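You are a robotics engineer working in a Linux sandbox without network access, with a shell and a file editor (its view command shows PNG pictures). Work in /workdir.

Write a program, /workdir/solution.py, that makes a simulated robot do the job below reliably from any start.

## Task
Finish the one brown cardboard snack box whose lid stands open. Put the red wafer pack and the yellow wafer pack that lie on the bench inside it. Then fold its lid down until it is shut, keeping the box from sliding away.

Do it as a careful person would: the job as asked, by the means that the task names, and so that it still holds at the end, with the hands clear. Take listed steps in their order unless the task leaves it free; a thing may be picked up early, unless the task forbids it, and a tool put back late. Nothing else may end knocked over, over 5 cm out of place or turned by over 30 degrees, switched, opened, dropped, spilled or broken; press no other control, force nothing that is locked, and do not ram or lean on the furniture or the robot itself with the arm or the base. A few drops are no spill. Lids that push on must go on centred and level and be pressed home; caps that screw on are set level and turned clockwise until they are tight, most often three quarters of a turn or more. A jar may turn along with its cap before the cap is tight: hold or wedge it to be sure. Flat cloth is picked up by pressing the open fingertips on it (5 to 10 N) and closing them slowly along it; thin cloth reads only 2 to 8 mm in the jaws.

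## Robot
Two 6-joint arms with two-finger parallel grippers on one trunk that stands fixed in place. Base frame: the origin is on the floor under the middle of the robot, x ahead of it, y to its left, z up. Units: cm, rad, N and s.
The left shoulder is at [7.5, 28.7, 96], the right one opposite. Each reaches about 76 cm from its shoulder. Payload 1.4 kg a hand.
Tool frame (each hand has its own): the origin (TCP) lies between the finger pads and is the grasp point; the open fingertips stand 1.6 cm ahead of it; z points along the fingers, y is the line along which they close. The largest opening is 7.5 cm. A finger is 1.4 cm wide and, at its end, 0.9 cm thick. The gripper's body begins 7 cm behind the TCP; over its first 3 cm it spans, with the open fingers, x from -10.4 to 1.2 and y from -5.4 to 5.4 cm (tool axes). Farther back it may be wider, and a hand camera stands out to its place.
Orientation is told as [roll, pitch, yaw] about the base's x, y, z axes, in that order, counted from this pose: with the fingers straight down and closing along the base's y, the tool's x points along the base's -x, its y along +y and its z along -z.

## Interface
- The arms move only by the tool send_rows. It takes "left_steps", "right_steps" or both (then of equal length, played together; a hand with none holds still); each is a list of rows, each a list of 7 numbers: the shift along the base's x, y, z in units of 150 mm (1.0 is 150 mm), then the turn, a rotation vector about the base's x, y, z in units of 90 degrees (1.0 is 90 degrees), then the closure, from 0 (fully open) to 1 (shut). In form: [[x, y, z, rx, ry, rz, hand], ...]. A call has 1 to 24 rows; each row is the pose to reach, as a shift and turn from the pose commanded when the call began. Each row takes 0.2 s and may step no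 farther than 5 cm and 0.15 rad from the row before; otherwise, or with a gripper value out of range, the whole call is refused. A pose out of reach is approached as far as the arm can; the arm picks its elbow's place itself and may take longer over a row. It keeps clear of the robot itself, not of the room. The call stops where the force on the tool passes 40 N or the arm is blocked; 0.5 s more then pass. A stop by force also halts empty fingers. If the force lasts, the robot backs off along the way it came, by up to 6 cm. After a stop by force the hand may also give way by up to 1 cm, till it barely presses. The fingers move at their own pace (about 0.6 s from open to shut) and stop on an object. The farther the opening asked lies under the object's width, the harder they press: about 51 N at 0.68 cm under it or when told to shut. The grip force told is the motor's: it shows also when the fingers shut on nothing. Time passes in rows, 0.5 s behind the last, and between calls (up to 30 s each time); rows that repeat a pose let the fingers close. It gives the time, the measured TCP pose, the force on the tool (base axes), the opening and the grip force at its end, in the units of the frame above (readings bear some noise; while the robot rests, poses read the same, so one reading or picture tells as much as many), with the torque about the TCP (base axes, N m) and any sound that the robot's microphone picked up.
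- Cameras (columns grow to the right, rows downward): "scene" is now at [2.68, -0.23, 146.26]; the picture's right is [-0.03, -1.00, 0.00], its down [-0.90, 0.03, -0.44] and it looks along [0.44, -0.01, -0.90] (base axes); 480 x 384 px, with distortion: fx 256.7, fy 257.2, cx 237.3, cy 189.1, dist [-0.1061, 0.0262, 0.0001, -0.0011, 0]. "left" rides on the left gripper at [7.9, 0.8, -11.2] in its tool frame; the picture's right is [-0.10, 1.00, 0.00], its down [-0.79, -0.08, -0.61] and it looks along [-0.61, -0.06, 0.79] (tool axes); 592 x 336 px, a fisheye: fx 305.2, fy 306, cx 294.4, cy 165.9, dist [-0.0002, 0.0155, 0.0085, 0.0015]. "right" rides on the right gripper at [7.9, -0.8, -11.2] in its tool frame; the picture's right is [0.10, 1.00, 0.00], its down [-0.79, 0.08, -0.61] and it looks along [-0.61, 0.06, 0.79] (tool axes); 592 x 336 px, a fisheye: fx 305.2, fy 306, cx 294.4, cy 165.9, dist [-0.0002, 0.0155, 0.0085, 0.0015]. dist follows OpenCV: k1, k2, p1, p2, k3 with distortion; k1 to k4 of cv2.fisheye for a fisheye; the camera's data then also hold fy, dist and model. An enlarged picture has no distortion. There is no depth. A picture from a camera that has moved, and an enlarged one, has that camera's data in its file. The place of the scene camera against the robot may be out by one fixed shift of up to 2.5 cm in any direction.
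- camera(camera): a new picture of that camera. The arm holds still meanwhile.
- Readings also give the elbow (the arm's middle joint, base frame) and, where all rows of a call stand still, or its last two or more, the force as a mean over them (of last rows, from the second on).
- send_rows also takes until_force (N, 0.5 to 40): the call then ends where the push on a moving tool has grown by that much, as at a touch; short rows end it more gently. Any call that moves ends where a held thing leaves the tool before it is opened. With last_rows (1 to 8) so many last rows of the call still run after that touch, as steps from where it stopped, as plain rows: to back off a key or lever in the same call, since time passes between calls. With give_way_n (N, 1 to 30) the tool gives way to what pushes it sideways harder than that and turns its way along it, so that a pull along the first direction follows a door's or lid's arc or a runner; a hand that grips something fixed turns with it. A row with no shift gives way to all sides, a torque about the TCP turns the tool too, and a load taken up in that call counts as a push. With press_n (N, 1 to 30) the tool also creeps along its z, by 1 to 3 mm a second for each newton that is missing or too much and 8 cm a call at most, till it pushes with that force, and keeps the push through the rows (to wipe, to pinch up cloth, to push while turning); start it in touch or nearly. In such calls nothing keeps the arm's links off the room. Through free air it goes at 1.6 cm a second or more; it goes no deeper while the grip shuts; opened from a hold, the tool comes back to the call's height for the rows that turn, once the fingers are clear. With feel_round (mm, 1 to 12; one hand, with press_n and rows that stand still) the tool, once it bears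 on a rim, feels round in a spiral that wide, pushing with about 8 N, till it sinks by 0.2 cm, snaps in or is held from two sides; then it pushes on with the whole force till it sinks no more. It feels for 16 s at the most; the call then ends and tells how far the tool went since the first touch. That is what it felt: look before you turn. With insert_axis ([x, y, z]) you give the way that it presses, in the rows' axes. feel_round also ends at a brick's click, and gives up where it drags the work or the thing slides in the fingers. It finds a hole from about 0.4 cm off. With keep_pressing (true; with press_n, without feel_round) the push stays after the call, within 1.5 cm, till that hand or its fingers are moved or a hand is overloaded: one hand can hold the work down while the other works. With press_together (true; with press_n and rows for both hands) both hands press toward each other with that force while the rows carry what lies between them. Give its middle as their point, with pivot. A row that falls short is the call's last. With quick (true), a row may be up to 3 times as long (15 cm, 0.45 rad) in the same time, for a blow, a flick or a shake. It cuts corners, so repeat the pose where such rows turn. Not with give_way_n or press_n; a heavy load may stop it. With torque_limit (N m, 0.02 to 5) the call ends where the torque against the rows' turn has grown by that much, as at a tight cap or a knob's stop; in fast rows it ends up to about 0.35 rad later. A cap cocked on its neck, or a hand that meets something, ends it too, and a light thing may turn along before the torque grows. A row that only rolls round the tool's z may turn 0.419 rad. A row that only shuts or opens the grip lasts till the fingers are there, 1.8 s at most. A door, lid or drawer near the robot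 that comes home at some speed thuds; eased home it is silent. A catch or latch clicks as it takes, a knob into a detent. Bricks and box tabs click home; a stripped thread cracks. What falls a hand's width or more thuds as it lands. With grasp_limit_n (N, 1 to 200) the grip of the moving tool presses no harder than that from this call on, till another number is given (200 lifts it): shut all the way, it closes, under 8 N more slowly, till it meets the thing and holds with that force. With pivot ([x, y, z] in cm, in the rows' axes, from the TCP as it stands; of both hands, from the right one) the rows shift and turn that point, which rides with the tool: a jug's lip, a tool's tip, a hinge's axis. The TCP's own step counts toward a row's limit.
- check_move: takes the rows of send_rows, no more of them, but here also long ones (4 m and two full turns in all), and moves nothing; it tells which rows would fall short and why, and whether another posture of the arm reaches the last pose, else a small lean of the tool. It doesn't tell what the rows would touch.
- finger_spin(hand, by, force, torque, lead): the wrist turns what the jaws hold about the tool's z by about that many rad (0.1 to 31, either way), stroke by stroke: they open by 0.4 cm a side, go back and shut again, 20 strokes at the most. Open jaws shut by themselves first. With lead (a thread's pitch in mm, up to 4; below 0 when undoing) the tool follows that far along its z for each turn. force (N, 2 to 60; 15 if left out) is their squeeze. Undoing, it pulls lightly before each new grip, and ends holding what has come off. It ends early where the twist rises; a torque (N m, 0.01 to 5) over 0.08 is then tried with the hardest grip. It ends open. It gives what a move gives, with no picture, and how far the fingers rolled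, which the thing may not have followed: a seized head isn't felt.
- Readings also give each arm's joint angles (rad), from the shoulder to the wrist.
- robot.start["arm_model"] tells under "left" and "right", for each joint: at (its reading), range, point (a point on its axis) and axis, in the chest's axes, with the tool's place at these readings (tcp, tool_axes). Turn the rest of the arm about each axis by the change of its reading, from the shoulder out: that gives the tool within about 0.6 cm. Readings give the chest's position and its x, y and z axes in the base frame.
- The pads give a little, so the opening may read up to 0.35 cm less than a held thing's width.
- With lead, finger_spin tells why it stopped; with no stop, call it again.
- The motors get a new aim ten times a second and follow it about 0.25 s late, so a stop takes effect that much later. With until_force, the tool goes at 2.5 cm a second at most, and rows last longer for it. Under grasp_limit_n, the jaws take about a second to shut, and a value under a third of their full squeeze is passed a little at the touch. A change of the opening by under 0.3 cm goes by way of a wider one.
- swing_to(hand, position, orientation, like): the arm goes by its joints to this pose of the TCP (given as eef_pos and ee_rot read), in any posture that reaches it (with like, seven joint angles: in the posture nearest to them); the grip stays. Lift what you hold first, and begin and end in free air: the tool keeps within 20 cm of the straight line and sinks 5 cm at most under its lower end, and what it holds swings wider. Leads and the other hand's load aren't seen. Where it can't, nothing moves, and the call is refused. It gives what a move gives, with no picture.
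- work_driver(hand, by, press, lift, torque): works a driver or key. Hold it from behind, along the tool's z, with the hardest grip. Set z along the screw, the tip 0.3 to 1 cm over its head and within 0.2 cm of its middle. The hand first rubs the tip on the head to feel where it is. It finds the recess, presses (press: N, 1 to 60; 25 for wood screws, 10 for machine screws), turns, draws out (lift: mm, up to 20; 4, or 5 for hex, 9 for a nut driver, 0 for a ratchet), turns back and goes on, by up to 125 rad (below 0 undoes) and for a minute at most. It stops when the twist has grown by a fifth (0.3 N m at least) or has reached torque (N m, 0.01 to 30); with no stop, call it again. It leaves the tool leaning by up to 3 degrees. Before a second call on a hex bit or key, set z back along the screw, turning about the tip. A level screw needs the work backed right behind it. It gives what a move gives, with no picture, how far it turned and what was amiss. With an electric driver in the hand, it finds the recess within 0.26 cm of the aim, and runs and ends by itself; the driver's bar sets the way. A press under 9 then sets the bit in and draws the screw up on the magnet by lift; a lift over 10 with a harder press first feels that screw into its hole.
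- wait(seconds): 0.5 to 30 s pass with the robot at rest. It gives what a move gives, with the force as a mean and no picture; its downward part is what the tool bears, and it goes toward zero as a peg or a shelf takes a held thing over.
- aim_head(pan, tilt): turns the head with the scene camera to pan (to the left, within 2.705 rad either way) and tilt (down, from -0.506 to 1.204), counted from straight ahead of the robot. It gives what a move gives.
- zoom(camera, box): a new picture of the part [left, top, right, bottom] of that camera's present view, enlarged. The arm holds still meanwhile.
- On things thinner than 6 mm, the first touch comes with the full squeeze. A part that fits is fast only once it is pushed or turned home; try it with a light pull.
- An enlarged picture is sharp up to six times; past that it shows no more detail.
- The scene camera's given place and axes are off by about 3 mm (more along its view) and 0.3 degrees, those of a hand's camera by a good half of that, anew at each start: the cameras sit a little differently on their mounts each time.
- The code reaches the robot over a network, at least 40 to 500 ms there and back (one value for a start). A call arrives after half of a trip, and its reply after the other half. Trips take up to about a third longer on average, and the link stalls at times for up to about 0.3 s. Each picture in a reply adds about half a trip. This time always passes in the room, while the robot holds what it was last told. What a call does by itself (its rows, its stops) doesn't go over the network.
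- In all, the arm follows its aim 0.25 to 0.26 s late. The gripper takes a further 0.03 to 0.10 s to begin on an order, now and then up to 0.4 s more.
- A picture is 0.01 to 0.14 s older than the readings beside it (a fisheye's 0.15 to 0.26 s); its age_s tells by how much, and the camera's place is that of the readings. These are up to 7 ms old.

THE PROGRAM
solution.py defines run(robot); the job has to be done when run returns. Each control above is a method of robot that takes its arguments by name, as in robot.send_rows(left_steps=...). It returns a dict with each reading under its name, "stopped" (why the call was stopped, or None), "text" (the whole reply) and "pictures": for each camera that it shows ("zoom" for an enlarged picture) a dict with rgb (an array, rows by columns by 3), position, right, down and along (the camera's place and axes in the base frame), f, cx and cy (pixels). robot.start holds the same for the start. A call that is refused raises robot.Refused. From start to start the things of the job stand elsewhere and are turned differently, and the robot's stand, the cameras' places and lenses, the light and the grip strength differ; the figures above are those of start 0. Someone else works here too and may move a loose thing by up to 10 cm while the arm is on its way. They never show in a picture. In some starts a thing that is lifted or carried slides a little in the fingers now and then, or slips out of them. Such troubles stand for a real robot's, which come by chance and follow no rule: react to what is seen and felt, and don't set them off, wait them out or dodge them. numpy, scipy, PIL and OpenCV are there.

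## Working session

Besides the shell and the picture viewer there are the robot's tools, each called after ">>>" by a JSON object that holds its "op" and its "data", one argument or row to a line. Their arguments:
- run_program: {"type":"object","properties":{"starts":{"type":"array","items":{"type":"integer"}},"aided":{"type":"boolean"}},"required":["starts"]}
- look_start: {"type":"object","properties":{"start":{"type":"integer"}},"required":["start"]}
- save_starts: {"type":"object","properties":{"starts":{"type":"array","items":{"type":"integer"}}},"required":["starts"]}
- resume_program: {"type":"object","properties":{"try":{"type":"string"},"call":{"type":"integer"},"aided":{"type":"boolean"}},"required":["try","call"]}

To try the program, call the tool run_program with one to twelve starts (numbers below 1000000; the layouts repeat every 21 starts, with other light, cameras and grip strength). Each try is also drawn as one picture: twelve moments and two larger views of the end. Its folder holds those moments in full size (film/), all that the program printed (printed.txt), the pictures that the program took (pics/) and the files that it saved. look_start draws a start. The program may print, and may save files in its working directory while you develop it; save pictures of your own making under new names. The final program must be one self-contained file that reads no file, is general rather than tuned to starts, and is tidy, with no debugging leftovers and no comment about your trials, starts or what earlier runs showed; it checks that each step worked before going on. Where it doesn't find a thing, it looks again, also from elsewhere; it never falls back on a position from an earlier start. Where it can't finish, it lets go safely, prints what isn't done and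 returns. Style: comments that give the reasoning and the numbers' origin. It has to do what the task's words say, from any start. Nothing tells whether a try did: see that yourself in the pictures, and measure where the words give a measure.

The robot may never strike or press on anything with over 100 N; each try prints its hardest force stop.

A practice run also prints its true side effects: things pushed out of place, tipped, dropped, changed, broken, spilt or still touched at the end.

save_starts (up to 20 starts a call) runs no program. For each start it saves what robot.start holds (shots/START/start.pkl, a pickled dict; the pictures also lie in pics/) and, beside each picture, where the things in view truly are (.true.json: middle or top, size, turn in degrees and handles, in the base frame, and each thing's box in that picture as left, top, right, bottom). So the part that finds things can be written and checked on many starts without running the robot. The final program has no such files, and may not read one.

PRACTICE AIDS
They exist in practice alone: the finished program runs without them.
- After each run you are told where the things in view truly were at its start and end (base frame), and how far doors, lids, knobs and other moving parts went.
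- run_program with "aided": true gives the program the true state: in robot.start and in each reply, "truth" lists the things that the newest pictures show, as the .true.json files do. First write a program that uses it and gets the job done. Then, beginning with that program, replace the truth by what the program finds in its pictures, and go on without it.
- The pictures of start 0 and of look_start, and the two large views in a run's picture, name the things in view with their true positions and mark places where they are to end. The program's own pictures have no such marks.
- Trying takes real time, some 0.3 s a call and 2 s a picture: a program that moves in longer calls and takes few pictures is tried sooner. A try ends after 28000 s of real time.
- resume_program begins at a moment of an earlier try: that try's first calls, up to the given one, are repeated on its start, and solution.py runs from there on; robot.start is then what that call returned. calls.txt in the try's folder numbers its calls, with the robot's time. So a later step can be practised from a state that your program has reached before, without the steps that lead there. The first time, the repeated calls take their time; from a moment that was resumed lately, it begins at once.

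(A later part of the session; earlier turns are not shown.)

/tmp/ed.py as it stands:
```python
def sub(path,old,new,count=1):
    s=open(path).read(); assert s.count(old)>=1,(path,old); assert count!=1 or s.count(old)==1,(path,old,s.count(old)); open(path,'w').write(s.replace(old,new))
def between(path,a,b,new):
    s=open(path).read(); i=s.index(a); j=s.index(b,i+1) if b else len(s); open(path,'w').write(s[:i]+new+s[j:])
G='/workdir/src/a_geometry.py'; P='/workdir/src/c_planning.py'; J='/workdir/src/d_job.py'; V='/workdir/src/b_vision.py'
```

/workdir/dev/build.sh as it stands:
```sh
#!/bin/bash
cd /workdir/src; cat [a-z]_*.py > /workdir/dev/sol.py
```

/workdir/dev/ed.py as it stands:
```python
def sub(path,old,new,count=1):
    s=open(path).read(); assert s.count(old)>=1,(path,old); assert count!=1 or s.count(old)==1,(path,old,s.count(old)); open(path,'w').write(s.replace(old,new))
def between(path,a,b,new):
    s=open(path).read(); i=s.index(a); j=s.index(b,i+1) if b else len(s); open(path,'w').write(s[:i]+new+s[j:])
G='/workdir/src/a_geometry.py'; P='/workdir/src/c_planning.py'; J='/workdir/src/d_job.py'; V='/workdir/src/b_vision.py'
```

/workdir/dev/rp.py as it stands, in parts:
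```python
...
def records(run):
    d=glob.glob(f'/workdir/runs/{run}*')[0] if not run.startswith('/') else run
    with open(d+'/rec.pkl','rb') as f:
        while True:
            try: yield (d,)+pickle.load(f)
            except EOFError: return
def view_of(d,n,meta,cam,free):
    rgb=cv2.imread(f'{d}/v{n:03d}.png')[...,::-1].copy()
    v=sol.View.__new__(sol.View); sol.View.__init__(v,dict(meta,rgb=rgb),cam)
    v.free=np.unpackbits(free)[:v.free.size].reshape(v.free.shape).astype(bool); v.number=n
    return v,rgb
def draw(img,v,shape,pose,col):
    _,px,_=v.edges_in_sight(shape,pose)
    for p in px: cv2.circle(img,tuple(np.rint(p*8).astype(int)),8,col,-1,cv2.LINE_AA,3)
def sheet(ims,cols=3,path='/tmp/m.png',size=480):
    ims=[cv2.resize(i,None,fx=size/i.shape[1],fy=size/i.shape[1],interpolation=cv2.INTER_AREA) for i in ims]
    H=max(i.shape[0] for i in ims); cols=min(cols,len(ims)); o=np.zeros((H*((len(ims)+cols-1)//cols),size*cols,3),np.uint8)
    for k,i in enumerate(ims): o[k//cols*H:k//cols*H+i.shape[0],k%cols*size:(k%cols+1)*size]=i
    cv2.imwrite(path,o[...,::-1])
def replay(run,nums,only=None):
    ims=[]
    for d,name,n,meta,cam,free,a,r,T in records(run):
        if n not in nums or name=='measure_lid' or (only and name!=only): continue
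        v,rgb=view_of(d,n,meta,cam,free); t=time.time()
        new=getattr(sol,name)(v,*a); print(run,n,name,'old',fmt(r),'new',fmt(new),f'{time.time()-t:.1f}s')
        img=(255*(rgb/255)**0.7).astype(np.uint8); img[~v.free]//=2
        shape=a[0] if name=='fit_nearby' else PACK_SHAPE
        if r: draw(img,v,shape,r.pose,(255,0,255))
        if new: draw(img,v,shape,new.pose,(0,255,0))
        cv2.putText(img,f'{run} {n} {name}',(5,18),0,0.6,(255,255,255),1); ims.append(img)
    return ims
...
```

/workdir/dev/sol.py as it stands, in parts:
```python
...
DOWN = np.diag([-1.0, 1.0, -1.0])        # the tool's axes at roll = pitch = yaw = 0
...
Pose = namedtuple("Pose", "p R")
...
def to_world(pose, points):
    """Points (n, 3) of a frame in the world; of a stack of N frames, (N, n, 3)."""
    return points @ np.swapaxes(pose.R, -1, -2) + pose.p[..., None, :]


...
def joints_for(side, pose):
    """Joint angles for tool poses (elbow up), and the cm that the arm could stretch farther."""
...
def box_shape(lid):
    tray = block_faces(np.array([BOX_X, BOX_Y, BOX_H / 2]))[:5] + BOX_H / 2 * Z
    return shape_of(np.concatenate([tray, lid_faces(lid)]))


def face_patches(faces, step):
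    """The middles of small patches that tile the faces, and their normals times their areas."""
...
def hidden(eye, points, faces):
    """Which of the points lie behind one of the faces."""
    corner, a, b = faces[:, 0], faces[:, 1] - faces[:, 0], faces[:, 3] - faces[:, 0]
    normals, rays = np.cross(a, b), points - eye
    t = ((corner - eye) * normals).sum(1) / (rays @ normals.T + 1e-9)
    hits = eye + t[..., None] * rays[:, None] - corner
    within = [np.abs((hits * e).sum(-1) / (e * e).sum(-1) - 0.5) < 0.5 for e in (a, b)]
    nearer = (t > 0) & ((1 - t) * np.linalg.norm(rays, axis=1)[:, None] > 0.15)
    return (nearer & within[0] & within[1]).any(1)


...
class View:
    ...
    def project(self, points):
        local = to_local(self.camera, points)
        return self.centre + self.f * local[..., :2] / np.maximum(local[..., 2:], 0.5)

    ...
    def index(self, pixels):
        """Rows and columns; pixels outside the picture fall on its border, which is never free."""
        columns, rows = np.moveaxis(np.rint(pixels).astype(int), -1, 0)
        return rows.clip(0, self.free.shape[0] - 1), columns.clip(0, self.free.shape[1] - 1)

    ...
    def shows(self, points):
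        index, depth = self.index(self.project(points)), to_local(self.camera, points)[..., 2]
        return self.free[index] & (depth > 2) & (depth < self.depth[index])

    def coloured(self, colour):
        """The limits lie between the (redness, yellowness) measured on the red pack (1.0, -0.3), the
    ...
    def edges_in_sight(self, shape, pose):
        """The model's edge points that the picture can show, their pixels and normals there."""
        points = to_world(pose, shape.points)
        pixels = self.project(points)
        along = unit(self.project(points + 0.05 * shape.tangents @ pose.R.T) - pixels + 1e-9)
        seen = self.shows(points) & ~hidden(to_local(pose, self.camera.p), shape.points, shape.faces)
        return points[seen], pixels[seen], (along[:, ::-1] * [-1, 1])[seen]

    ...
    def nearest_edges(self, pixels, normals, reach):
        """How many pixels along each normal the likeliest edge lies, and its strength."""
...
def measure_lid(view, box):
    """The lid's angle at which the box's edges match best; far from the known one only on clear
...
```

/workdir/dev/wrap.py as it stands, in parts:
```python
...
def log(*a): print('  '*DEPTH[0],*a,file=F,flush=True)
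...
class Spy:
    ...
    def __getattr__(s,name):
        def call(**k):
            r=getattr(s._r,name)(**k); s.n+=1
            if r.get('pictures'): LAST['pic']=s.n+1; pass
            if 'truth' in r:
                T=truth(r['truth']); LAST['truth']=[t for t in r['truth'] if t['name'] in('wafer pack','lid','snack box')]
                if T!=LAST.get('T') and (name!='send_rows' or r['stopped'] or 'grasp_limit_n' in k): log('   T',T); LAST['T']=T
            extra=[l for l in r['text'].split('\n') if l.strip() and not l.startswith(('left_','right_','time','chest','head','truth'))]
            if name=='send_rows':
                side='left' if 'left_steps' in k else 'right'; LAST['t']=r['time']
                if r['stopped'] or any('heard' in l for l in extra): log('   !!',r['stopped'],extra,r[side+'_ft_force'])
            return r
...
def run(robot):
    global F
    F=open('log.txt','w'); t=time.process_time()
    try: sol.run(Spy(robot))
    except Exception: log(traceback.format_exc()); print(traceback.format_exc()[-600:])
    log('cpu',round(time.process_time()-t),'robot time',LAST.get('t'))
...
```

```bash
cd /workdir; awk '/> stow yellow/{n++} n>=1' runs/019_start25/log.txt | head -120 | grep -v "measure_box\|bare_spots\|relay_plan\|costs_of" | cut -c1-210
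```

```text
 > stow yellow
   - direct_plan yellow [0. 0. 0. 0.] -> Plan(4.6 left G(2.3 P([59.5  7.9 74.6] z[ 0.35  0.16 -0.93] y-127) roll -10 [-0.88 -0.4   4.91]) None)  [1.2s]
   > fetch yellow left G(2.3 P([59.5  7.9 74.6] z[ 0.35  0.16 -0.93] y-127) roll -10 [-0.88 -0.4   4.91])
     > visit_box left
       - travel left P([46.8 -3.1 89.9] z[ 0.32 -0.26 -0.91] y141) -> None err [-0.2   0.09  0.82] 0.4 lead [0.  0.  0.4] w7.51 [0.2s]
       - fit_nearby v049 -> Fit(0.62 n389 P([50.6 -6.1 70.4] z[ 0.04 -0.02  1.  ] y-111))  [2.2s]
       - align left P([50.6 -6.1 70.4] z[ 0.04 -0.02  1.  ] y-111) P([50.7 -6.2 72. ] z[0. 0. 1.] y-110) -> None shift [-1.66  0.85  1.13] slack [-2.61  0.57  0.16] [0.0s]
     - travel left P([57.1  6.8 81.1] z[ 0.35  0.16 -0.93] y-127) -> None err [ 0.15 -0.33  1.46] 1.2 lead [0.  0.  0.4] w6.21 [0.3s]
     - find_pack v054 yellow -> Fit(0.97 n177 P([61.6  9.4 73.1] z[-0.01  0.03  1.  ] y50))  [0.9s]
     - settle left P([59.4  7.7 77.5] z[ 0.35  0.15 -0.93] y-127) -> None err [-1.53 -0.48  2.21] 0.2 lead [ 0.69  0.45 -1.82] w6.21 [0.1s]
     - find_pack v059 yellow -> Fit(1.03 n177 P([60.7 10.  72.6] z[-0.01  0.02  1.  ] y50))  [0.4s]
     - settle left P([59.4  8.7 74.3] z[ 0.35  0.16 -0.93] y-127) -> None err [-1.34 -0.38  1.86] 0.3 lead [ 1.01  0.36 -1.69] w6.21 [0.1s]
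     - find_pack v064 yellow -> Fit(1.07 n171 P([61.6  9.4 73. ] z[-0.    0.01  1.  ] y50))  [0.9s]
     - settle left P([60.3  8.1 74.7] z[ 0.35  0.16 -0.93] y-127) -> None err [-1.71 -0.08  2.52] 0.4 lead [ 1.27  0.07 -1.55] w6.21 [0.0s]
        T pack [51.6, -4.9, 72.1] 159.0 0 box [50.9, -7.0, 71.1] -111.0 pack [61.6, 8.0, 72.0] 52.0 0 lid 117.5 
     - work_jaws left -> None 0.0 [0.0s]
     - work_jaws left 6.20 -> None 6.15 [0.0s]
   ! fetch the grip on the yellow pack has failed
 ! stow the grip on the yellow pack has failed
 > survey 
   - fit_nearby v072 -> Fit(0.68 n352 P([50.7 -6.2 72.1] z[ 0. -0.  1.] y-110))  [0.4s]
   - travel left P([ 22.1  47.6 101. ] z[ 0.03  0.04 -1.  ] y-180) 4.00 -> None err [ 0.08 -0.09  3.42] 4.4 lead [0.  0.  0.4] w6.15 [0.2s]
   - fit_nearby v075 -> Fit(0.67 n433 P([50.7 -6.2 72.1] z[ 0. -0.  1.] y-110))  [0.4s]
   > find_packs 
     - find_pack v077 yellow -> Fit(1.00 n177 P([61.3  8.8 73. ] z[0.   0.01 1.  ] y52))  [0.8s]
 > stow yellow
   - direct_plan yellow [0. 0. 0. 0.] -> Plan(5.8 left G(4.3 P([60.   7.4 74.9] z[ 0.47  0.23 -0.85] y-120) roll -15 [-1.22 -0.6   4.81]) None)  [0.5s]
   > fetch yellow left G(4.3 P([60.   7.4 74.9] z[ 0.47  0.23 -0.85] y-120) roll -15 [-1.22 -0.6   4.81])
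     - travel left P([56.7  5.8 80.9] z[ 0.47  0.23 -0.85] y-120) -> None err [-34.5   41.69  23.59] 58.6 lead [0.  0.  0.4] w6.15 [0.2s]
     - find_pack v081 yellow -> Fit(0.96 n147 P([61.3  8.5 71.9] z[-0.02  0.01  1.  ] y51))  [0.2s]
     - settle left P([58.5  6.6 76.4] z[ 0.47  0.22 -0.85] y-122) -> None err [-33.43  40.15  22.53] 51.9 lead [ 1.17 -1.41 -0.79] w6.15 [0.0s]
     - find_pack v086 yellow -> Fit(0.95 n158 P([62.   8.3 71.7] z[-0.01  0.01  1.  ] y50))  [0.1s]
   < fetch  -> False  [1.9s]
   - direct_plan yellow [0. 0. 0. 0.] -> Plan(9.9 left G(6.6 P([59.7  5.8 73.6] z[ 0.48  0.21 -0.85] y-122) roll -15 [-1.24 -0.56  4.81]) None)  [0.4s]
   > fetch yellow left G(6.6 P([59.7  5.8 73.6] z[ 0.48  0.21 -0.85] y-122) roll -15 [-1.24 -0.56  4.81])
     - travel left P([56.3  4.3 79.6] z[ 0.48  0.21 -0.85] y-122) -> None err [-27.49  16.32  11.69] 31.5 lead [0.  0.  0.4] w6.15 [0.2s]
     - find_pack v091 yellow -> Fit(0.99 n144 P([64.1  8.4 71. ] z[-0.03  0.    1.  ] y53))  [0.2s]
   < fetch  -> False  [1.4s]
   - direct_plan yellow [0. 0. 0. 0.] -> Plan(12.2 left G(10.2 P([64.5  9.6 72.9] z[ 0.62  0.06 -0.78] y-144) roll -15 [0. 0. 5.]) None)  [0.2s]
   > fetch yellow left G(10.2 P([64.5  9.6 72.9] z[ 0.62  0.06 -0.78] y-144) roll -15 [0. 0. 5.])
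     - travel left P([60.2  9.2 78.4] z[ 0.62  0.06 -0.78] y-144) -> None err [-39.66  16.95  16.37] 21.0 lead [0.  0.  0.4] w6.15 [0.2s]
     - find_pack v096 yellow -> Fit(0.96 n84 P([64.7  7.9 70.4] z[-0.01  0.03  1.  ] y52))  [0.2s]
     - settle left P([63.3  8.9 74.6] z[ 0.62  0.05 -0.78] y-145) -> None err [-41.16  16.32  19.42] 13.7 lead [ 1.7  -0.68 -0.81] w6.15 [0.1s]
     - find_pack v101 yellow -> Fit(0.95 n177 P([63.1  8.5 71.4] z[-0.03  0.01  1.  ] y55))  [27.2s]
     - settle left P([63.5  9.7 73.3] z[ 0.62  0.08 -0.78] y-142) -> None err [-41.21  15.93  19.92] 7.8 lead [ 1.7  -0.66 -0.82] w6.15 [0.1s]
     - find_pack v106 yellow -> Fit(0.95 n177 P([63.1  8.9 71.7] z[-0.04  0.01  1.  ] y54))  [1.6s]
     - settle left P([63.5 10.  73.5] z[ 0.62  0.07 -0.78] y-144) -> None err [-41.18  15.85  19.88] 2.5 lead [ 1.7  -0.66 -0.82] w6.15 [0.0s]
     - work_jaws left -> None 0.01 [0.0s]
     - work_jaws left 6.20 -> None 6.2 [0.0s]
   ! fetch the grip on the yellow pack has failed
 ! stow the grip on the yellow pack has failed
 > survey 
   - fit_nearby v114 -> Fit(0.68 n433 P([50.7 -6.2 72. ] z[ 0. -0.  1.] y-110))  [0.3s]
   - travel left P([ 22.1  47.6 101. ] z[ 0.03  0.04 -1.  ] y-180) 4.00 -> None err [ -9.68 -19.29   0.28] 42.0 lead [0.  0.  0.4] w6.2 [0.1s]
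   - fit_nearby v117 -> Fit(0.68 n433 P([50.7 -6.2 72.1] z[ 0. -0.  1.] y-110))  [0.4s]
   > find_packs 
     - find_pack v119 yellow -> Fit(1.00 n177 P([61.3  8.8 73. ] z[0.   0.01 1.  ] y52))  [0.8s]
 > stow yellow
   - direct_plan yellow [0. 0. 0. 0.] -> Plan(5.8 left G(4.3 P([60.   7.4 75. ] z[ 0.47  0.23 -0.85] y-120) roll -15 [-1.21 -0.6   4.81]) None)  [0.5s]
   > fetch yellow left G(4.3 P([60.   7.4 75. ] z[ 0.47  0.23 -0.85] y-120) roll -15 [-1.21 -0.6   4.81])
     - travel left P([56.7  5.8 80.9] z[ 0.47  0.23 -0.85] y-120) -> None err [-40.23  20.09  16.91] 26.1 lead [0.  0.  0.4] w6.2 [0.2s]
     - find_pack v123 yellow -> Fit(0.93 n177 P([63.6 10.1 70.3] z[-0.05 -0.02  1.  ] y55))  [24.2s]
   < fetch  -> False  [25.4s]
   - direct_plan yellow [0. 0. 0. 0.] -> Plan(10.2 left G(8.3 P([64.9 12.4 72.2] z[ 0.58  0.22 -0.78] y-129) roll -15 [0. 0. 5.]) None)  [0.2s]
   > fetch yellow left G(8.3 P([64.9 12.4 72.2] z[ 0.58  0.22 -0.78] y-129) roll -15 [0. 0. 5.])
     - travel left P([60.8 10.8 77.6] z[ 0.58  0.22 -0.78] y-129) -> None err [-26.82  11.87  -2.78] 10.0 lead [0.  0.  0.4] w6.2 [0.2s]
     - find_pack v128 yellow -> Fit(0.96 n137 P([65.4  8.7 72.2] z[-0.1  0.   1. ] y64))  [1.1s]
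   < fetch  -> False  [2.1s]
   - direct_plan yellow [0. 0. 0. 0.] -> None  [0.1s]
   > drag yellow
     - drag_plan yellow -> Drag(3.8 left P([64.4  9.1 74.4] z[ 0.61 -0.22 -0.77] y129) [-5.  0.  0.])  [0.5s]
     > approach left P([62.6  9.7 77.7] z[ 0.61 -0.22 -0.77] y129)
       - travel left P([62.6  9.7 77.7] z[ 0.61 -0.22 -0.77] y129) -> None err [-30.17  13.13  -3.84] 63.6 lead [0.  0.  0.4] w1.96 [0.2s]
       - fit_nearby v132 -> Fit(0.00 n12 P([52.3 -4.4 73.4] z[0. 0. 1.] y-110))  [0.4s]
       - settle left P([62.6  9.7 77.7] z[ 0.61 -0.22 -0.77] y129) -> None err [-28.19  12.12  -3.83] 56.9 lead [ 1.82 -0.79  0.25] w0.0 [0.0s]
 > survey 
   - fit_nearby v140 -> Fit(0.68 n433 P([50.7 -6.2 72.1] z[ 0. -0.  1.] y-110))  [0.3s]
   - travel left P([ 22.1  47.6 101. ] z[ 0.03  0.04 -1.  ] y-180) 4.00 -> None err [  5.11 -23.62 -27.04] 44.3 lead [0.  0.  0.4] w0.0 [0.2s]
   - fit_nearby v143 -> Fit(0.67 n433 P([50.7 -6.2 72. ] z[ 0. -0.  1.] y-110))  [0.3s]
   > find_packs 
     - find_pack v145 yellow -> Fit(1.01 n177 P([61.3  8.8 73. ] z[0.   0.01 1.  ] y52))  [0.5s]
 > stow yellow
   - direct_plan yellow [0. 0. 0. 0.] -> Plan(5.8 left G(4.3 P([60.   7.4 74.9] z[ 0.47  0.23 -0.85] y-120) roll -15 [-1.21 -0.6   4.81]) None)  [0.3s]
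   > fetch yellow left G(4.3 P([60.   7.4 74.9] z[ 0.47  0.23 -0.85] y-120) roll -15 [-1.21 -0.6   4.81])
     - travel left P([56.7  5.8 80.9] z[ 0.47  0.23 -0.85] y-120) -> None err [-19.04   8.41  -7.56] 15.1 lead [0.  0.  0.4] w6.23 [0.2s]
     - find_pack v149 yellow -> None  [0.1s]
   ! fetch the yellow pack is not where it was
 ! stow the yellow pack is not where it was
 > survey 
   - fit_nearby v151 -> Fit(0.68 n433 P([50.7 -6.2 72.1] z[ 0. -0.  1.] y-110))  [0.3s]
   - travel left P([ 22.1  47.6 101. ] z[ 0.03  0.04 -1.  ] y-180) 4.00 -> None err [  5.4  -28.06 -31.65] 51.0 lead [0.  0.  0.4] w6.23 [0.2s]
   - fit_nearby v154 -> Fit(0.68 n433 P([50.7 -6.2 72.1] z[ 0. -0.  1.] y-110))  [0.3s]
   > find_packs 
     - find_pack v156 yellow -> Fit(1.01 n177 P([61.3  8.8 73. ] z[0.   0.01 1.  ] y52))  [0.6s]
 > stow yellow
```

```bash
cd /workdir; ls runs/019_start25 | head; sed -n 50,84p runs/019_start25/calls.txt | cut -c1-330
```

```text
calls.txt
film
film.png
log.txt
pics
printed.txt
rec.pkl
solution.py
v007.png
v009.png
50 103.5 s send_rows
51 106.1 s send_rows
52 106.3 s zoom
53 107.4 s zoom
54 109.5 s send_rows
55 110.6 s send_rows
56 111.7 s send_rows
57 112.6 s send_rows
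58 112.7 s zoom
59 114.8 s send_rows
60 115.8 s send_rows
61 116.9 s send_rows
62 118.0 s send_rows
63 118.1 s zoom
64 120.1 s send_rows
65 121.2 s send_rows
66 122.1 s send_rows
67 123.3 s send_rows
68 128.7 s send_rows
69 131.0 s send_rows
70 133.0 s send_rows
71 133.2 s zoom
72 140.3 s send_rows
73 141.2 s send_rows
74 141.5 s zoom
75 143.8 s zoom
76 144.2 s zoom
77 147.1 s send_rows
78 148.1 s send_rows
79 148.3 s zoom
80 149.4 s zoom
81 151.7 s send_rows
82 153.0 s send_rows
83 154.1 s send_rows
84 155.2 s send_rows
```

```bash
cd /workdir/dev; python3 - <<'EOF'
from ed import *
sub('wrap.py',"""                if r['stopped'] or any('heard' in l for l in extra): log(""","""                odd=[l for l in extra if 'joints allow' not in l and 'heard' not in l]
                q=np.array(r[side+'_joint angles']); P=Pose(np.array(r[side+'_eef_pos']),Rotation.from_euler('xyz',r[side+'_ee_rot']).as_matrix()@DOWN)
                print(s.n,side,len(k[side+'_steps']),np.round(k[side+'_steps'][-1],3),P.p,q,joints_for(side,P)[0]-q,r[side+'_ft_force'],odd,file=M,flush=True)
                if odd and not r['stopped']: log('   ??',odd,q)
                if r['stopped'] or any('heard' in l for l in extra): log(""")
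sub('wrap.py',"""    global F
    F=open('log.txt','w');""","""    global F,M
    M=open('moves.txt','w'); F=open('log.txt','w');""")
EOF
```

```text
(no output)
```

>>> {"op": "run_program", "data": {
  "starts": [25],
  "aided": true
}}

```text
start 25: the program ran to its end; ended at 3 s after 1 calls; force stops 0; side effects: none; picture: runs/020_start25/film.png
truly, at the start (base frame, cm): wafer pack middle [50.0, -22.2, 72.0], turned -156.0 degrees; snack box top [50.9, -7.0, 71.1], turned -111.0 degrees; wafer pack middle [61.0, 8.4, 72.0], turned 50.0 degrees; lid middle [58.8, -10.0, 83.8], turned to 117.4 degrees (shut 0.0, open 115.0); snack box middle [50.9, -7.0, 74.2], turned -111.0 degrees
truly, at the end (base frame, cm): wafer pack middle [50.0, -22.2, 72.0], turned -156.0 degrees; snack box top [50.9, -7.0, 71.1], turned -111.0 degrees; wafer pack middle [61.0, 8.4, 72.0], turned 50.0 degrees; lid middle [58.8, -10.0, 83.8], turned to 117.4 degrees (shut 0.0, open 115.0)
truly, parts that move: lid turns from 0 (shut) to 115 (open) degrees: 117.4 at the start, 117.4 to 117.4 on the way, 117.4 at the end
, in follow
    self.send(commands[1:] + commands[-1:])
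    ~~~~~~~~~^^^^^^^^^^^^^^^^^^^^^^^^^^^^^^
  File "/workdir/dev/sol.py", line 1331, in send
    reply = self.robot.send_rows(**{self.side + "_steps": rows}, **options)
  File "/workdir/dev/wrap.py", line 69, in call
    print(s.n,side,len(k[side+'_steps']),np.round(k[side+'_steps'][-1],3),P.p,q,joints_for(side,P)[0]-q,r[side+'_ft_force'],odd,file=M,flush=True)
                                                                                ~~~~~~~~~~~~~~~~~~~~~^~
ValueError: operands could not be broadcast together with shapes (6,) (7,)
```

```bash
cd /workdir/dev; sed -i 's/P.p,q,joints_for(side,P)\[0\]-q,/P.p,q,joints_for(side,P)[0],/' wrap.py
```

```text
(no output)
```

>>> {"op": "run_program", "data": {
  "starts": [25],
  "aided": true
}}

```text
start 25: the program ran to its end; ended at 408 s after 232 calls; force stops 0; side effects: none; picture: runs/021_start25/film.png
truly, at the start (base frame, cm): wafer pack middle [50.0, -22.2, 72.0], turned -156.0 degrees; snack box top [50.9, -7.0, 71.1], turned -111.0 degrees; wafer pack middle [61.0, 8.4, 72.0], turned 50.0 degrees; lid middle [58.8, -10.0, 83.8], turned to 117.4 degrees (shut 0.0, open 115.0); snack box middle [50.9, -7.0, 74.2], turned -111.0 degrees
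truly, at the end (base frame, cm): wafer pack middle [51.5, -5.2, 72.1], turned 158.0 degrees; snack box top [50.9, -7.2, 71.1], turned -111.0 degrees; wafer pack middle [61.0, 8.4, 72.0], turned 50.0 degrees; lid middle [59.2, -10.5, 83.6], turned to 122.7 degrees (shut 0.0, open 115.0); snack box middle [50.9, -7.2, 74.2], turned -111.0 degrees
truly, parts that move: lid turns from 0 (shut) to 115 (open) degrees: 117.4 at the start, 117.4 to 123.1 on the way, 122.7 at the end; left front corner flap turns from 0 (shut) to 90 (open) degrees: 3.6 at the start, 3.6 to 3.6 on the way, 3.6 at the end; left front corner flap tab turns from 0 (shut) to 60 (open) degrees: -0 at the start, -0 to -0 on the way, -0 at the end; left front corner flap turns from 0 (shut) to 90 (open) degrees: 3.6 at the start, 3.6 to 3.6 on the way, 3.6 at the end; left front corner flap turns from 0 (shut) to 90 (open) degrees: 1.1 at the start, 1.1 to 1.1 on the way, 1.1 at the end; front wall turns from 0 (shut) to 90 (open) degrees: 0 at the start, 0 to 0 on the way, 0 at the end; front wall turns from 0 (shut) to 90 (open) degrees: 0 at the start, 0 to 0 on the way, 0 at the end; right front corner flap turns from 0 (shut) to 90 (open) degrees: 0 at the start, 0 to 0 on the way, 0 at the end
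Looking again: the lid is not where it was.
Looking again: the lid is not where it was.
Looking again: the lid is not where it was.
Looking again: the grip on the yellow pack has failed.
Looking again: the grip on the yellow pack has failed.
Looking again: the yellow pack is not where it was.
Looking again: the yellow pack is not where it was.
Looking again: the yellow pack is not where it was.
Looking again: the yellow pack is not where it was.
Looking again: the yellow pack is not where it was.
Looking again: the yellow pack is not where it was.
Looking again: the yellow pack is not where it was.
Not done: the yellow pack is not in the box; the lid is not shut.
```

```bash
cd /workdir; grep -n "??" runs/021_start25/log.txt | head -8 | cut -c1-600; awk '/> stow yellow/{n++} n>=1' runs/021_start25/log.txt | grep "travel\|settle\|work_jaws" | head -14 | cut -c1-170; grep " left " runs/021_start25/moves.txt | sed -n 1,36p | cut -c1-260
```

```text
136:        ?? ["left hand out of reach, approached as far as the arm can: row 3 (row 3: the arm can't take that pose from this posture; short by 1.2 cm and 0.0 rad)"] [0.43 1.4  0.   0.29 1.2  1.85 1.28]
137:        ?? ["left hand out of reach, approached as far as the arm can: row 2 (row 2: the arm can't take that pose from this posture; short by 1.2 cm and 0.017 rad)"] [0.42 1.42 0.   0.3  1.19 1.85 1.28]
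140:        ?? ["left hand out of reach, approached as far as the arm can: row 2 (row 2: the arm can't take that pose from this posture; short by 0.9 cm and 0.0 rad)"] [0.42 1.44 0.   0.33 1.17 1.85 1.27]
151:      ?? ['left hand out of reach, approached as far as the arm can: row 20 (row 20: joint 4 at its end (1 is at the shoulder); short by 2.3 cm and 0.035 rad)'] [-0.49  0.12  0.    1.46  1.53  1.59 -0.33]
163:        ?? ['left hand out of reach, approached as far as the arm can: row 1 (row 1: joint 4 at its end (1 is at the shoulder); short by 2.0 cm and 0.052 rad)'] [-0.48  0.13  0.    1.44  1.54  1.59 -0.3 ]
172:        ?? ['left hand out of reach, approached as far as the arm can: row 2 (row 2: joint 4 at its end (1 is at the shoulder); short by 2.7 cm and 0.052 rad)'] [-0.59  0.12  0.    1.44  1.53  1.54 -0.34]
187:      ?? ['left hand out of reach, approached as far as the arm can: row 5 (row 5: joint 4 at its end (1 is at the shoulder); short by 1.3 cm and 0.017 rad)'] [-1.   -0.32  0.    1.79  1.52  1.31 -0.59]
199:        ?? ['left hand out of reach, approached as far as the arm can: row 1 (row 1: joint 4 at its end (1 is at the shoulder); short by 1.1 cm and 0.07 rad)'] [-1.01 -0.32  0.    1.78  1.53  1.29 -0.59]
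       - travel left P([46.8 -3.3 90. ] z[ 0.32 -0.26 -0.91] y141) -> None err [-0.31  0.05  0.79] 0.4 lead [0.  0.  0.4] w7.51 [0.1s]
     - travel left P([57.1  6.8 81.1] z[ 0.35  0.16 -0.93] y-127) -> None err [ 0.   -0.15  0.57] 0.4 lead [0.  0.  0.4] w6.22 [0.2s]
     - settle left P([59.3  7.8 77.4] z[ 0.35  0.16 -0.93] y-127) -> None err [-2.07  0.26 -0.19] 2.7 lead [ 0.61  0.34 -1.87] w6.22 [0.0s]
     - settle left P([60.4  8.2 74.7] z[ 0.35  0.16 -0.93] y-127) -> None err [-1.52 -0.47  3.82] 1.3 lead [ 1.28  0.16 -1.53] w6.22 [0.0s]
     - settle left P([60.   8.4 75. ] z[ 0.35  0.16 -0.93] y-127) -> None err [-2.18 -0.16  2.69] 1.2 lead [ 1.02  0.17 -1.71] w6.22 [0.0s]
     - work_jaws left -> None 0.0 [0.0s]
     - work_jaws left 6.20 -> None 6.18 [0.0s]
   - travel left P([ 22.3  47.6 101. ] z[ 0.03  0.03 -1.  ] y-180) 4.00 -> None err [ 5.53 -2.03  3.88] 9.9 lead [0.  0.  0.4] w6.18 [0.2s]
     - travel left P([56.   6.4 80.9] z[ 0.48  0.21 -0.85] y-122) -> None err [-27.83  38.88  24.32] 50.3 lead [0.  0.  0.4] w6.18 [0.1s]
     - settle left P([58.3  6.6 76.3] z[ 0.47  0.23 -0.85] y-120) -> None err [-26.49  37.35  22.99] 43.8 lead [ 1.04 -1.46 -0.9 ] w6.18 [0.1s]
     - travel left P([60.   9.7 78. ] z[ 0.62  0.04 -0.78] y-146) -> None err [-29.41  23.93  19.45] 26.2 lead [0.  0.  0.4] w6.18 [0.2s]
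     - settle left P([61.7 10.4 75.5] z[ 0.62  0.02 -0.78] y-148) -> None err [-28.02  22.55  18.32] 19.1 lead [ 1.4  -1.12 -0.9 ] w6.18 [0.1s]
     - settle left P([63.5 10.7 73.4] z[ 0.62  0.02 -0.78] y-148) -> None err [-28.11  22.52  18.3 ] 12.6 lead [ 1.39 -1.11 -0.91] w6.18 [0.1s]
     - settle left P([63.5 10.7 73.5] z[ 0.62  0.04 -0.78] y-146) -> None err [-28.18  22.54  18.46] 6.9 lead [ 1.39 -1.11 -0.91] w6.18 [0.0s]
1 left 13 [-0.19  2.55 -0.03 -0.   -0.01  0.    0.  ] [ 22.69  45.87 100.05] [-0.64 -0.02  0.    1.77  1.4   1.58 -0.64] [-0.64 -0.02  1.77  1.4   1.58 -0.64] [-2.4, -2.7, -2.9] []
74 left 22 [ 1.59 -3.29 -0.64 -0.09 -0.26 -0.43  0.  ] [46.52 -3.27 90.75] [ 0.69  0.83  0.    0.95  0.94  1.57 -0.  ] [ 0.69  0.83  0.95  0.95  1.57 -0.  ] [-5.2, 4.1, -0.7] []
77 left 24 [ 0.48  0.45 -0.33 -0.07  0.07  0.79  0.17] [53.96  3.22 85.87] [0.51 1.12 0.   0.59 1.17 1.8  1.04] [0.51 1.12 0.6  1.17 1.8  1.05] [-11.9, 6.3, -0.7] []
78 left 11 [ 0.23  0.2  -0.35 -0.01 -0.01  0.2   0.17] [57.54  6.12 80.37] [0.44 1.29 0.   0.47 1.16 1.85 1.3 ] [0.44 1.29 0.47 1.16 1.85 1.3 ] [6.9, -3.6, -1.2] []
81 left 5 [ 0.15  0.06 -0.25 -0.    0.   -0.    0.17] [59.08  6.43 79.68] [0.43 1.4  0.   0.29 1.2  1.85 1.28] [0.43 1.38 0.31 1.19 1.85 1.29] [-2.0, 0.3, 2.8] ["left hand out of reach, approached as far as the arm can: row 3 (row 3: the arm can't take that po
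82 left 3 [ 0.03  0.03 -0.15  0.01  0.01 -0.    0.17] [58.89  6.92 78.08] [0.42 1.42 0.   0.3  1.19 1.85 1.28] [0.42 1.43 0.28 1.2  1.85 1.28] [-0.1, -1.1, 2.0] ["left hand out of reach, approached as far as the arm can: row 2 (row 2: the arm can't take that p
83 left 2 [ 0.01 -0.01  0.    0.    0.01 -0.    0.17] [59.06  6.82 78.31] [0.42 1.41 0.   0.3  1.18 1.85 1.28] [0.42 1.45 0.24 1.21 1.85 1.28] [-4.3, 1.8, 1.6] []
84 left 2 [-0.   -0.   -0.    0.    0.01 -0.    0.17] [57.7   7.45 75.97] [0.42 1.45 0.   0.31 1.21 1.85 1.28] [0.42 1.45 0.31 1.2  1.85 1.28] [4.1, -1.6, -3.3] []
86 left 4 [ 0.07  0.03 -0.18 -0.    0.    0.    0.17] [58.48  7.4  76.21] [0.42 1.44 0.   0.33 1.17 1.85 1.27] [0.42 1.44 0.32 1.17 1.85 1.27] [-6.7, 1.8, 1.8] ["left hand out of reach, approached as far as the arm can: row 2 (row 2: the arm can't take that po
87 left 2 [ 0.03 -0.01  0.01 -0.   -0.01 -0.    0.17] [59.33  7.06 77.23] [0.42 1.44 0.   0.29 1.16 1.85 1.27] [0.42 1.47 0.24 1.19 1.85 1.27] [-3.3, 0.0, 1.4] []
88 left 2 [-0.01  0.   -0.01  0.    0.01  0.    0.17] [58.31  7.49 75.52] [0.42 1.48 0.   0.27 1.2  1.85 1.27] [0.42 1.48 0.28 1.19 1.85 1.27] [2.2, -1.2, -2.1] []
89 left 2 [ 0.03 -0.01  0.02 -0.01 -0.01  0.    0.17] [59.36  7.15 77.17] [0.41 1.44 0.   0.29 1.16 1.85 1.27] [0.41 1.45 0.28 1.16 1.85 1.27] [-3.9, 1.0, 1.6] []
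91 left 2 [-0.03  0.01  0.02  0.   -0.    0.    0.17] [59.06  7.34 77.25] [0.41 1.33 0.   0.52 1.04 1.85 1.27] [0.41 1.33 0.52 1.04 1.85 1.27] [-8.3, 4.2, 0.0] []
92 left 2 [-0.02  0.   -0.01  0.    0.01  0.    0.17] [58.58  7.52 76.86] [0.41 1.35 0.   0.48 1.08 1.85 1.27] [0.41 1.35 0.49 1.08 1.85 1.27] [-2.0, 0.7, 0.4] []
93 left 2 [ 0.   -0.    0.    0.    0.    0.    0.17] [58.58  7.53 76.86] [0.41 1.35 0.   0.48 1.08 1.85 1.27] [0.41 1.35 0.49 1.08 1.85 1.27] [-1.4, 0.0, 0.9] []
94 left 2 [ 0.   -0.    0.    0.    0.    0.    0.17] [58.29  7.67 76.42] [0.41 1.4  0.   0.41 1.13 1.85 1.27] [0.41 1.39 0.42 1.13 1.85 1.27] [7.2, -3.2, -2.1] []
95 left 6 [0. 0. 0. 0. 0. 0. 1.] [58.31  7.61 76.35] [0.41 1.38 0.   0.45 1.11 1.85 1.27] [0.41 1.38 0.45 1.11 1.85 1.27] [-6.0, 2.5, -1.3] []
96 left 6 [0.   0.   0.   0.   0.   0.   0.17] [58.2   7.64 76.14] [0.41 1.42 0.   0.38 1.15 1.85 1.27] [0.41 1.42 0.38 1.15 1.85 1.27] [5.3, -3.4, -0.8] []
97 left 6 [-0.16 -0.07  0.43  0.   -0.   -0.    0.17] [55.44  6.91 81.3 ] [0.45 1.19 0.   0.62 1.17 1.85 1.3 ] [0.45 1.19 0.62 1.17 1.85 1.3 ] [-1.1, 1.2, -3.1] []
99 left 24 [-2.4   2.6   1.46 -0.04  0.21 -0.56  0.17] [ 28.43  44.09 103.88] [-0.49  0.12  0.    1.46  1.53  1.59 -0.33] [-0.49  0.12  1.45  1.53  1.59 -0.33] [2.4, 1.2, 1.5] ['left hand out of reach, approached as far as the arm can: row 20 (row 20: joint 4 
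100 left 1 [0.   0.   0.   0.   0.   0.   0.17] [ 28.43  44.09 103.88] [-0.49  0.12  0.    1.46  1.53  1.59 -0.33] [-0.49  0.12  1.45  1.53  1.59 -0.33] [3.0, 0.7, 1.0] []
104 left 23 [ 2.24 -2.67 -1.37  0.   -0.34  0.57  0.17] [ 28.79  43.78 104.19] [-0.48  0.13  0.    1.44  1.54  1.59 -0.3 ] [-0.48  0.12  1.44  1.53  1.59 -0.3 ] [-3.4, -0.6, -2.7] ['left hand out of reach, approached as far as the arm can: row 1 (row 1: joint 
107 left 6 [ 0.15  0.01 -0.3   0.   -0.    0.03  0.17] [ 31.24  43.91 100.02] [-0.46  0.18  0.    1.54  1.37  1.59 -0.22] [-0.46  0.18  1.54  1.37  1.59 -0.22] [0.0, 1.0, 0.8] []
108 left 3 [ 0.07 -0.1  -0.09 -0.01 -0.02  0.02  0.17] [32.26 42.59 98.42] [-0.43  0.18  0.    1.6   1.3   1.57 -0.16] [-0.42  0.18  1.6   1.3   1.57 -0.16] [-0.2, -0.8, 0.1] []
109 left 2 [ 0.   -0.    0.   -0.01 -0.02  0.02  0.17] [32.4  42.44 98.21] [-0.43  0.17  0.    1.62  1.27  1.55 -0.14] [-0.43  0.17  1.62  1.27  1.55 -0.14] [3.4, 1.3, 1.1] []
110 left 2 [-0.   -0.    0.   -0.   -0.02  0.02  0.17] [32.38 42.49 98.28] [-0.45  0.15  0.    1.64  1.25  1.53 -0.12] [-0.45  0.15  1.64  1.25  1.53 -0.12] [3.0, 0.5, 1.8] []
112 left 4 [-0.12 -0.06  0.23  0.   -0.    0.    0.17] [ 30.49  41.53 101.31] [-0.44  0.08  0.    1.6   1.36  1.53 -0.12] [-0.44  0.08  1.6   1.36  1.53 -0.12] [0.1, -0.4, -2.3] []
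113 left 24 [-0.05  1.26  0.49  0.11  0.11 -0.38  0.17] [ 27.65  45.75 104.27] [-0.59  0.12  0.    1.44  1.53  1.54 -0.34] [-0.59  0.12  1.44  1.53  1.54 -0.34] [-2.7, -2.5, -3.1] ['left hand out of reach, approached as far as the arm can: row 2 (row 2: joint 
114 left 7 [ 0.22 -0.9  -0.53 -0.06 -0.11  0.02  0.17] [31.02 32.45 96.35] [-0.2  -0.11  0.    1.98  1.06  1.45  0.09] [-0.19 -0.11  1.98  1.06  1.45  0.09] [3.0, 1.4, 0.9] []
117 left 4 [ 0.11  0.04 -0.17 -0.    0.   -0.02  0.17] [32.66 32.95 94.19] [-0.2  -0.04  0.    2.    0.96  1.43  0.05] [-0.2  -0.04  2.01  0.96  1.43  0.05] [-0.7, -1.4, 2.1] []
118 left 3 [ 0.09 -0.07 -0.09 -0.   -0.02  0.02  0.17] [34.14 31.75 92.92] [-0.16 -0.02  0.    2.04  0.86  1.44  0.12] [-0.16 -0.02  2.04  0.86  1.44  0.12] [-0.4, 0.6, 1.0] []
119 left 2 [-0.    0.   -0.    0.   -0.02  0.02  0.17] [34.01 31.74 92.39] [-0.16 -0.03  0.    2.08  0.83  1.44  0.14] [-0.16 -0.03  2.07  0.83  1.44  0.14] [2.9, 1.1, 0.0] []
120 left 2 [ 0.   -0.    0.    0.01 -0.02  0.02  0.17] [34.13 31.79 92.6 ] [-0.16 -0.06  0.    2.1   0.79  1.45  0.18] [-0.16 -0.06  2.1   0.79  1.45  0.18] [5.3, 1.4, 1.2] []
122 left 4 [ 0.12  0.02 -0.14 -0.   -0.    0.01  0.17] [35.88 32.03 90.73] [-0.16  0.01  0.    2.11  0.7   1.45  0.18] [-0.16  0.01  2.11  0.7   1.45  0.18] [0.7, 0.6, 0.8] []
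123 left 2 [-0.    0.   -0.    0.   -0.02  0.02  0.17] [35.9  32.12 90.25] [-0.16  0.    0.    2.14  0.65  1.47  0.22] [-0.16  0.    2.14  0.65  1.47  0.22] [2.8, -0.1, -0.3] []
124 left 2 [ 0.   -0.    0.    0.   -0.02  0.02  0.17] [35.83 32.08 90.38] [-0.16 -0.03  0.    2.17  0.62  1.48  0.24] [-0.16 -0.03  2.17  0.62  1.48  0.24] [3.3, 1.3, 0.3] []
```

```bash
cd /workdir/dev; export OMP_NUM_THREADS=1 OPENBLAS_NUM_THREADS=1; cat > t16.py <<'EOF'
from rp import *
ims=[]
for run in sys.argv[1:]:
    c=0
    for d,name,n,meta,cam,free,a,r,T in records('/workdir/runs/'+run):
        if name=='measure_lid':
            true=[t['now'] for t in T if t['name']=='lid']
            if true and abs(np.degrees(r)-true[0])>4 and c<2:
                c+=1; v,rgb=view_of(d,n,meta,cam,free); box=a[0]
                print(run,n,np.degrees(box.lid),np.degrees(r),true)
                for ang in (box.lid,r):
                    _,px,nm=v.edges_in_sight(box_shape(ang),box.pose); o,s=v.nearest_edges(px,nm,3); print('  ',len(px),np.sum(s*np.exp(-.5*(o/1.8)**2)-.3))
                img=(255*(rgb/255)**0.7).astype(np.uint8); img[~v.free]//=2
                draw(img,v,box_shape(box.lid),box.pose,(255,0,255)); draw(img,v,box_shape(r),box.pose,(0,255,0)); ims.append(img)
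sheet(ims[:12],3,size=500)
EOF
python3 t16.py 019_start23 021_start25 019_start21
```

```text
019_start23 56 117.4 -0.5 [117.4]
   99 48.91529935905552
   175 70.05093035761476
019_start23 65 117.4 -0.5 [117.4]
   104 50.803701119552265
   179 71.20262023717396
021_start25 30 117.4 -0.5 [117.4]
   89 42.26358560108403
   156 62.86602638129183
021_start25 39 117.4 -0.5 [117.4]
   100 45.97023422816021
   162 67.07935164270548
019_start21 461 0.0 -0.5 [119.9]
   157 43.46600853380366
   212 64.80756255374793
```

View /tmp/m.png

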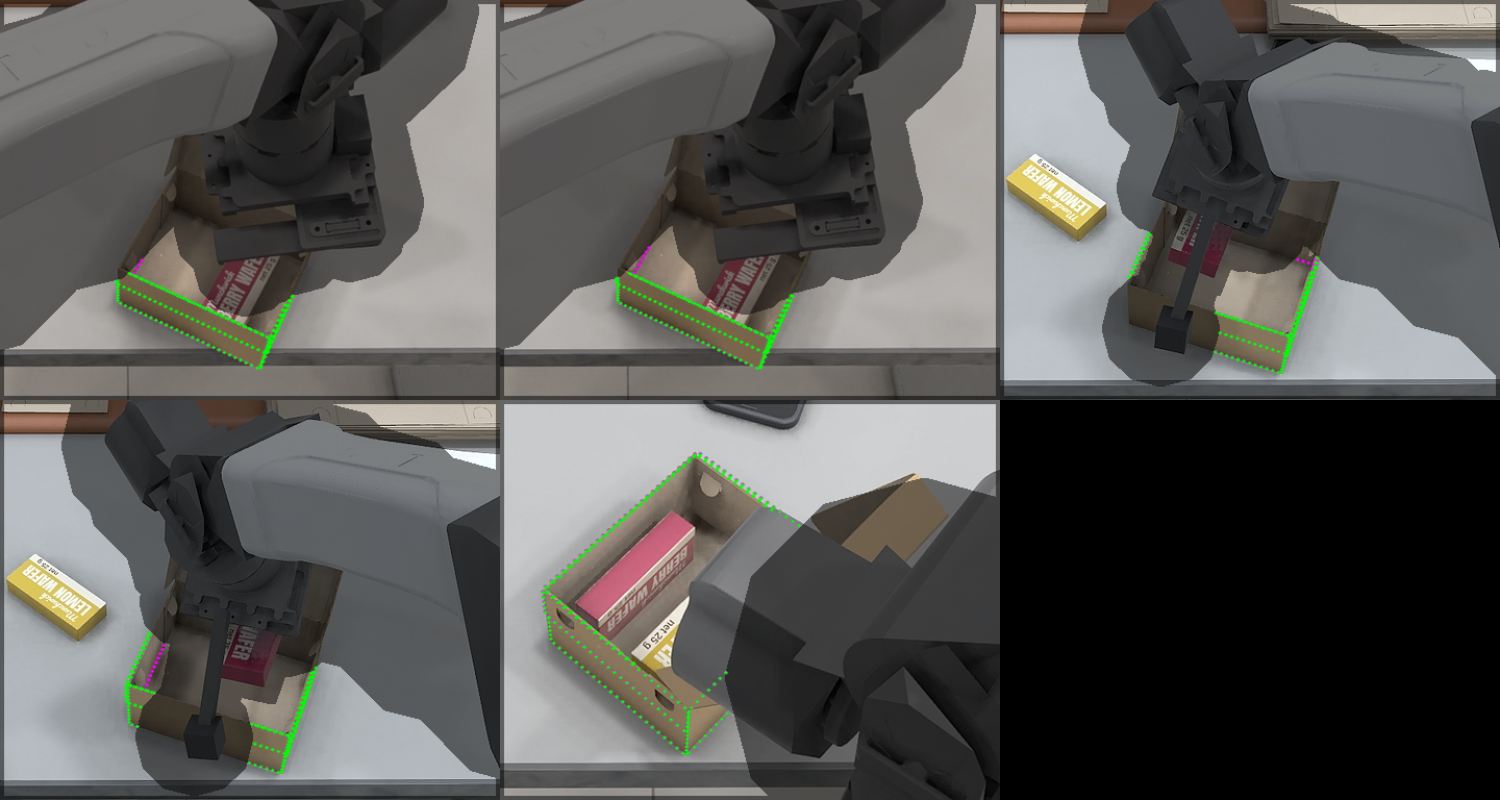

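```bash
cd /workdir/dev; export OMP_NUM_THREADS=1 OPENBLAS_NUM_THREADS=1; python3 - <<'EOF'
from ed import *
sub(V,"[:, None] > 0.15)\n    return (nearer","[:, None] > 0.02)\n    return (nearer")
EOF
bash build.sh; cat > t17.py <<'EOF'
from rp import *
rows=[]; lids=[]
for d in sorted(glob.glob('/workdir/runs/01[689]*')+glob.glob('/workdir/runs/021*')):
    if not glob.glob(d+'/rec.pkl'): continue
    seen=set(); k=0
    for _,name,n,meta,cam,free,a,r,T in records(d):
        if name=='fit_nearby' and len(a)==5 and n not in seen and r.count>30:
            seen.add(n); v,rgb=view_of(d,n,meta,cam,free)
            card=v.coloured('card')|v.coloured('red')|v.coloured('yellow')
            skin=to_world(r.pose,face_patches(a[0].faces,1.0)[0]); skin=skin[v.shows(skin)]
            share=card[v.index(v.project(skin))].mean()
            rows.append((share,r.score,r.count,a[2],d[-11:],n))
        if name=='measure_lid' and len(a)==1 and isinstance(a[0],Box):
            true=[t['now'] for t in T if t['name']=='lid']; k+=1
            if true and (abs(np.degrees(r)-true[0])>3 or true[0]<100 or k%8==0):
                v,rgb=view_of(d,n,meta,cam,free); new=np.degrees(sol.measure_lid(v,a[0]))
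                lids.append(new-true[0])
                if abs(new-true[0])>2.4: print('lid',d[-11:],n,f'known {np.degrees(a[0].lid):.1f} old {np.degrees(r):.1f} new {new:.1f} true',true)
print(len(lids),np.percentile(lids,[0,5,50,95,100]))
rows.sort()
for r in rows[:25]: print('%.2f %.2f'%r[:2],*r[2:])
print(len(rows),np.percentile([r[0] for r in rows],[10,25,50,75]))
EOF
time python3 t17.py
```

```text
lid 019_start21 461 known 0.0 old -0.5 new -1.0 true [119.9]
lid 019_start23 56 known 117.4 old -0.5 new 17.5 true [117.4]
lid 019_start23 65 known 117.4 old -0.5 new 17.5 true [117.4]
lid 019_start23 66 known 117.4 old -0.5 new 17.5 true [117.4]
lid 019_start23 66 known 117.4 old 0.0 new 17.5 true [117.4]
lid 019_start23 73 known 118.0 old -0.5 new 17.5 true [117.4]
lid 019_start23 82 known 118.0 old -0.5 new 17.5 true [117.4]
lid 019_start23 91 known 118.0 old -0.5 new 17.5 true [117.4]
lid 019_start23 92 known 118.0 old -0.5 new 17.5 true [117.4]
lid 019_start23 92 known 118.0 old 0.0 new 17.5 true [117.4]
lid 019_start23 99 known 118.0 old -0.5 new 17.5 true [117.4]
lid 019_start23 100 known 118.0 old -0.5 new 17.5 true [117.4]
lid 019_start23 100 known 118.0 old 0.0 new 17.5 true [117.4]
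lid 019_start23 107 known 118.0 old -0.5 new 17.5 true [117.4]
lid 019_start23 108 known 118.0 old -0.5 new 17.5 true [117.4]
lid 019_start23 108 known 118.0 old 0.0 new 17.5 true [117.4]
lid 019_start23 115 known 118.0 old -0.5 new 17.5 true [117.4]
lid 019_start23 116 known 118.0 old -0.5 new 17.5 true [117.4]
lid 019_start23 116 known 118.0 old 0.0 new 17.5 true [117.4]
lid 019_start23 123 known 118.0 old -0.5 new 17.5 true [117.4]
lid 019_start23 124 known 118.0 old -0.5 new 17.5 true [117.4]
lid 019_start23 124 known 118.0 old 0.0 new 17.5 true [117.4]
lid 019_start30 48 known 117.4 old 117.4 new 117.4 true [120.7]
112 [-120.9   -99.9    -0.5     0.64    0.7 ]
0.00 0.12 60 6.5 019_start21 142
0.01 0.13 82 6.5 019_start21 145
0.08 0.14 137 6.5 019_start21 122
0.13 0.20 98 6.5 019_start21 129
0.73 0.38 338 6.5 016_start18 12
0.74 0.33 334 6.5 018_start18 12
0.80 0.27 179 2.0 019_start21 52
0.94 0.59 258 6.5 016_start16 54
0.95 0.54 282 6.5 019_start21 15
0.95 0.61 396 2.0 019_start26 83
0.95 0.42 275 6.5 019_start21 12
0.96 0.66 389 6.5 019_start31 82
0.96 0.52 395 2.0 019_start28 118
0.96 0.64 195 2.0 019_start27 69
0.96 0.54 389 2.0 019_start29 52
0.96 0.56 326 2.0 019_start31 74
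0.97 0.61 388 2.0 016_start14 47
0.97 0.58 277 2.0 019_start24 75
0.97 0.60 361 2.0 016_start20 85
0.97 0.61 304 2.0 019_start26 43
0.97 0.64 361 6.5 016_start12 54
0.97 0.65 185 2.0 019_start28 105
0.97 0.70 380 2.0 019_start24 39
0.97 0.62 306 2.0 018_start18 50
0.97 0.62 389 6.5 019_start25 49
274 [0.98 0.99 1.   1.  ]
real	1m54.237s
user	1m41.053s
sys	0m1.550s
```

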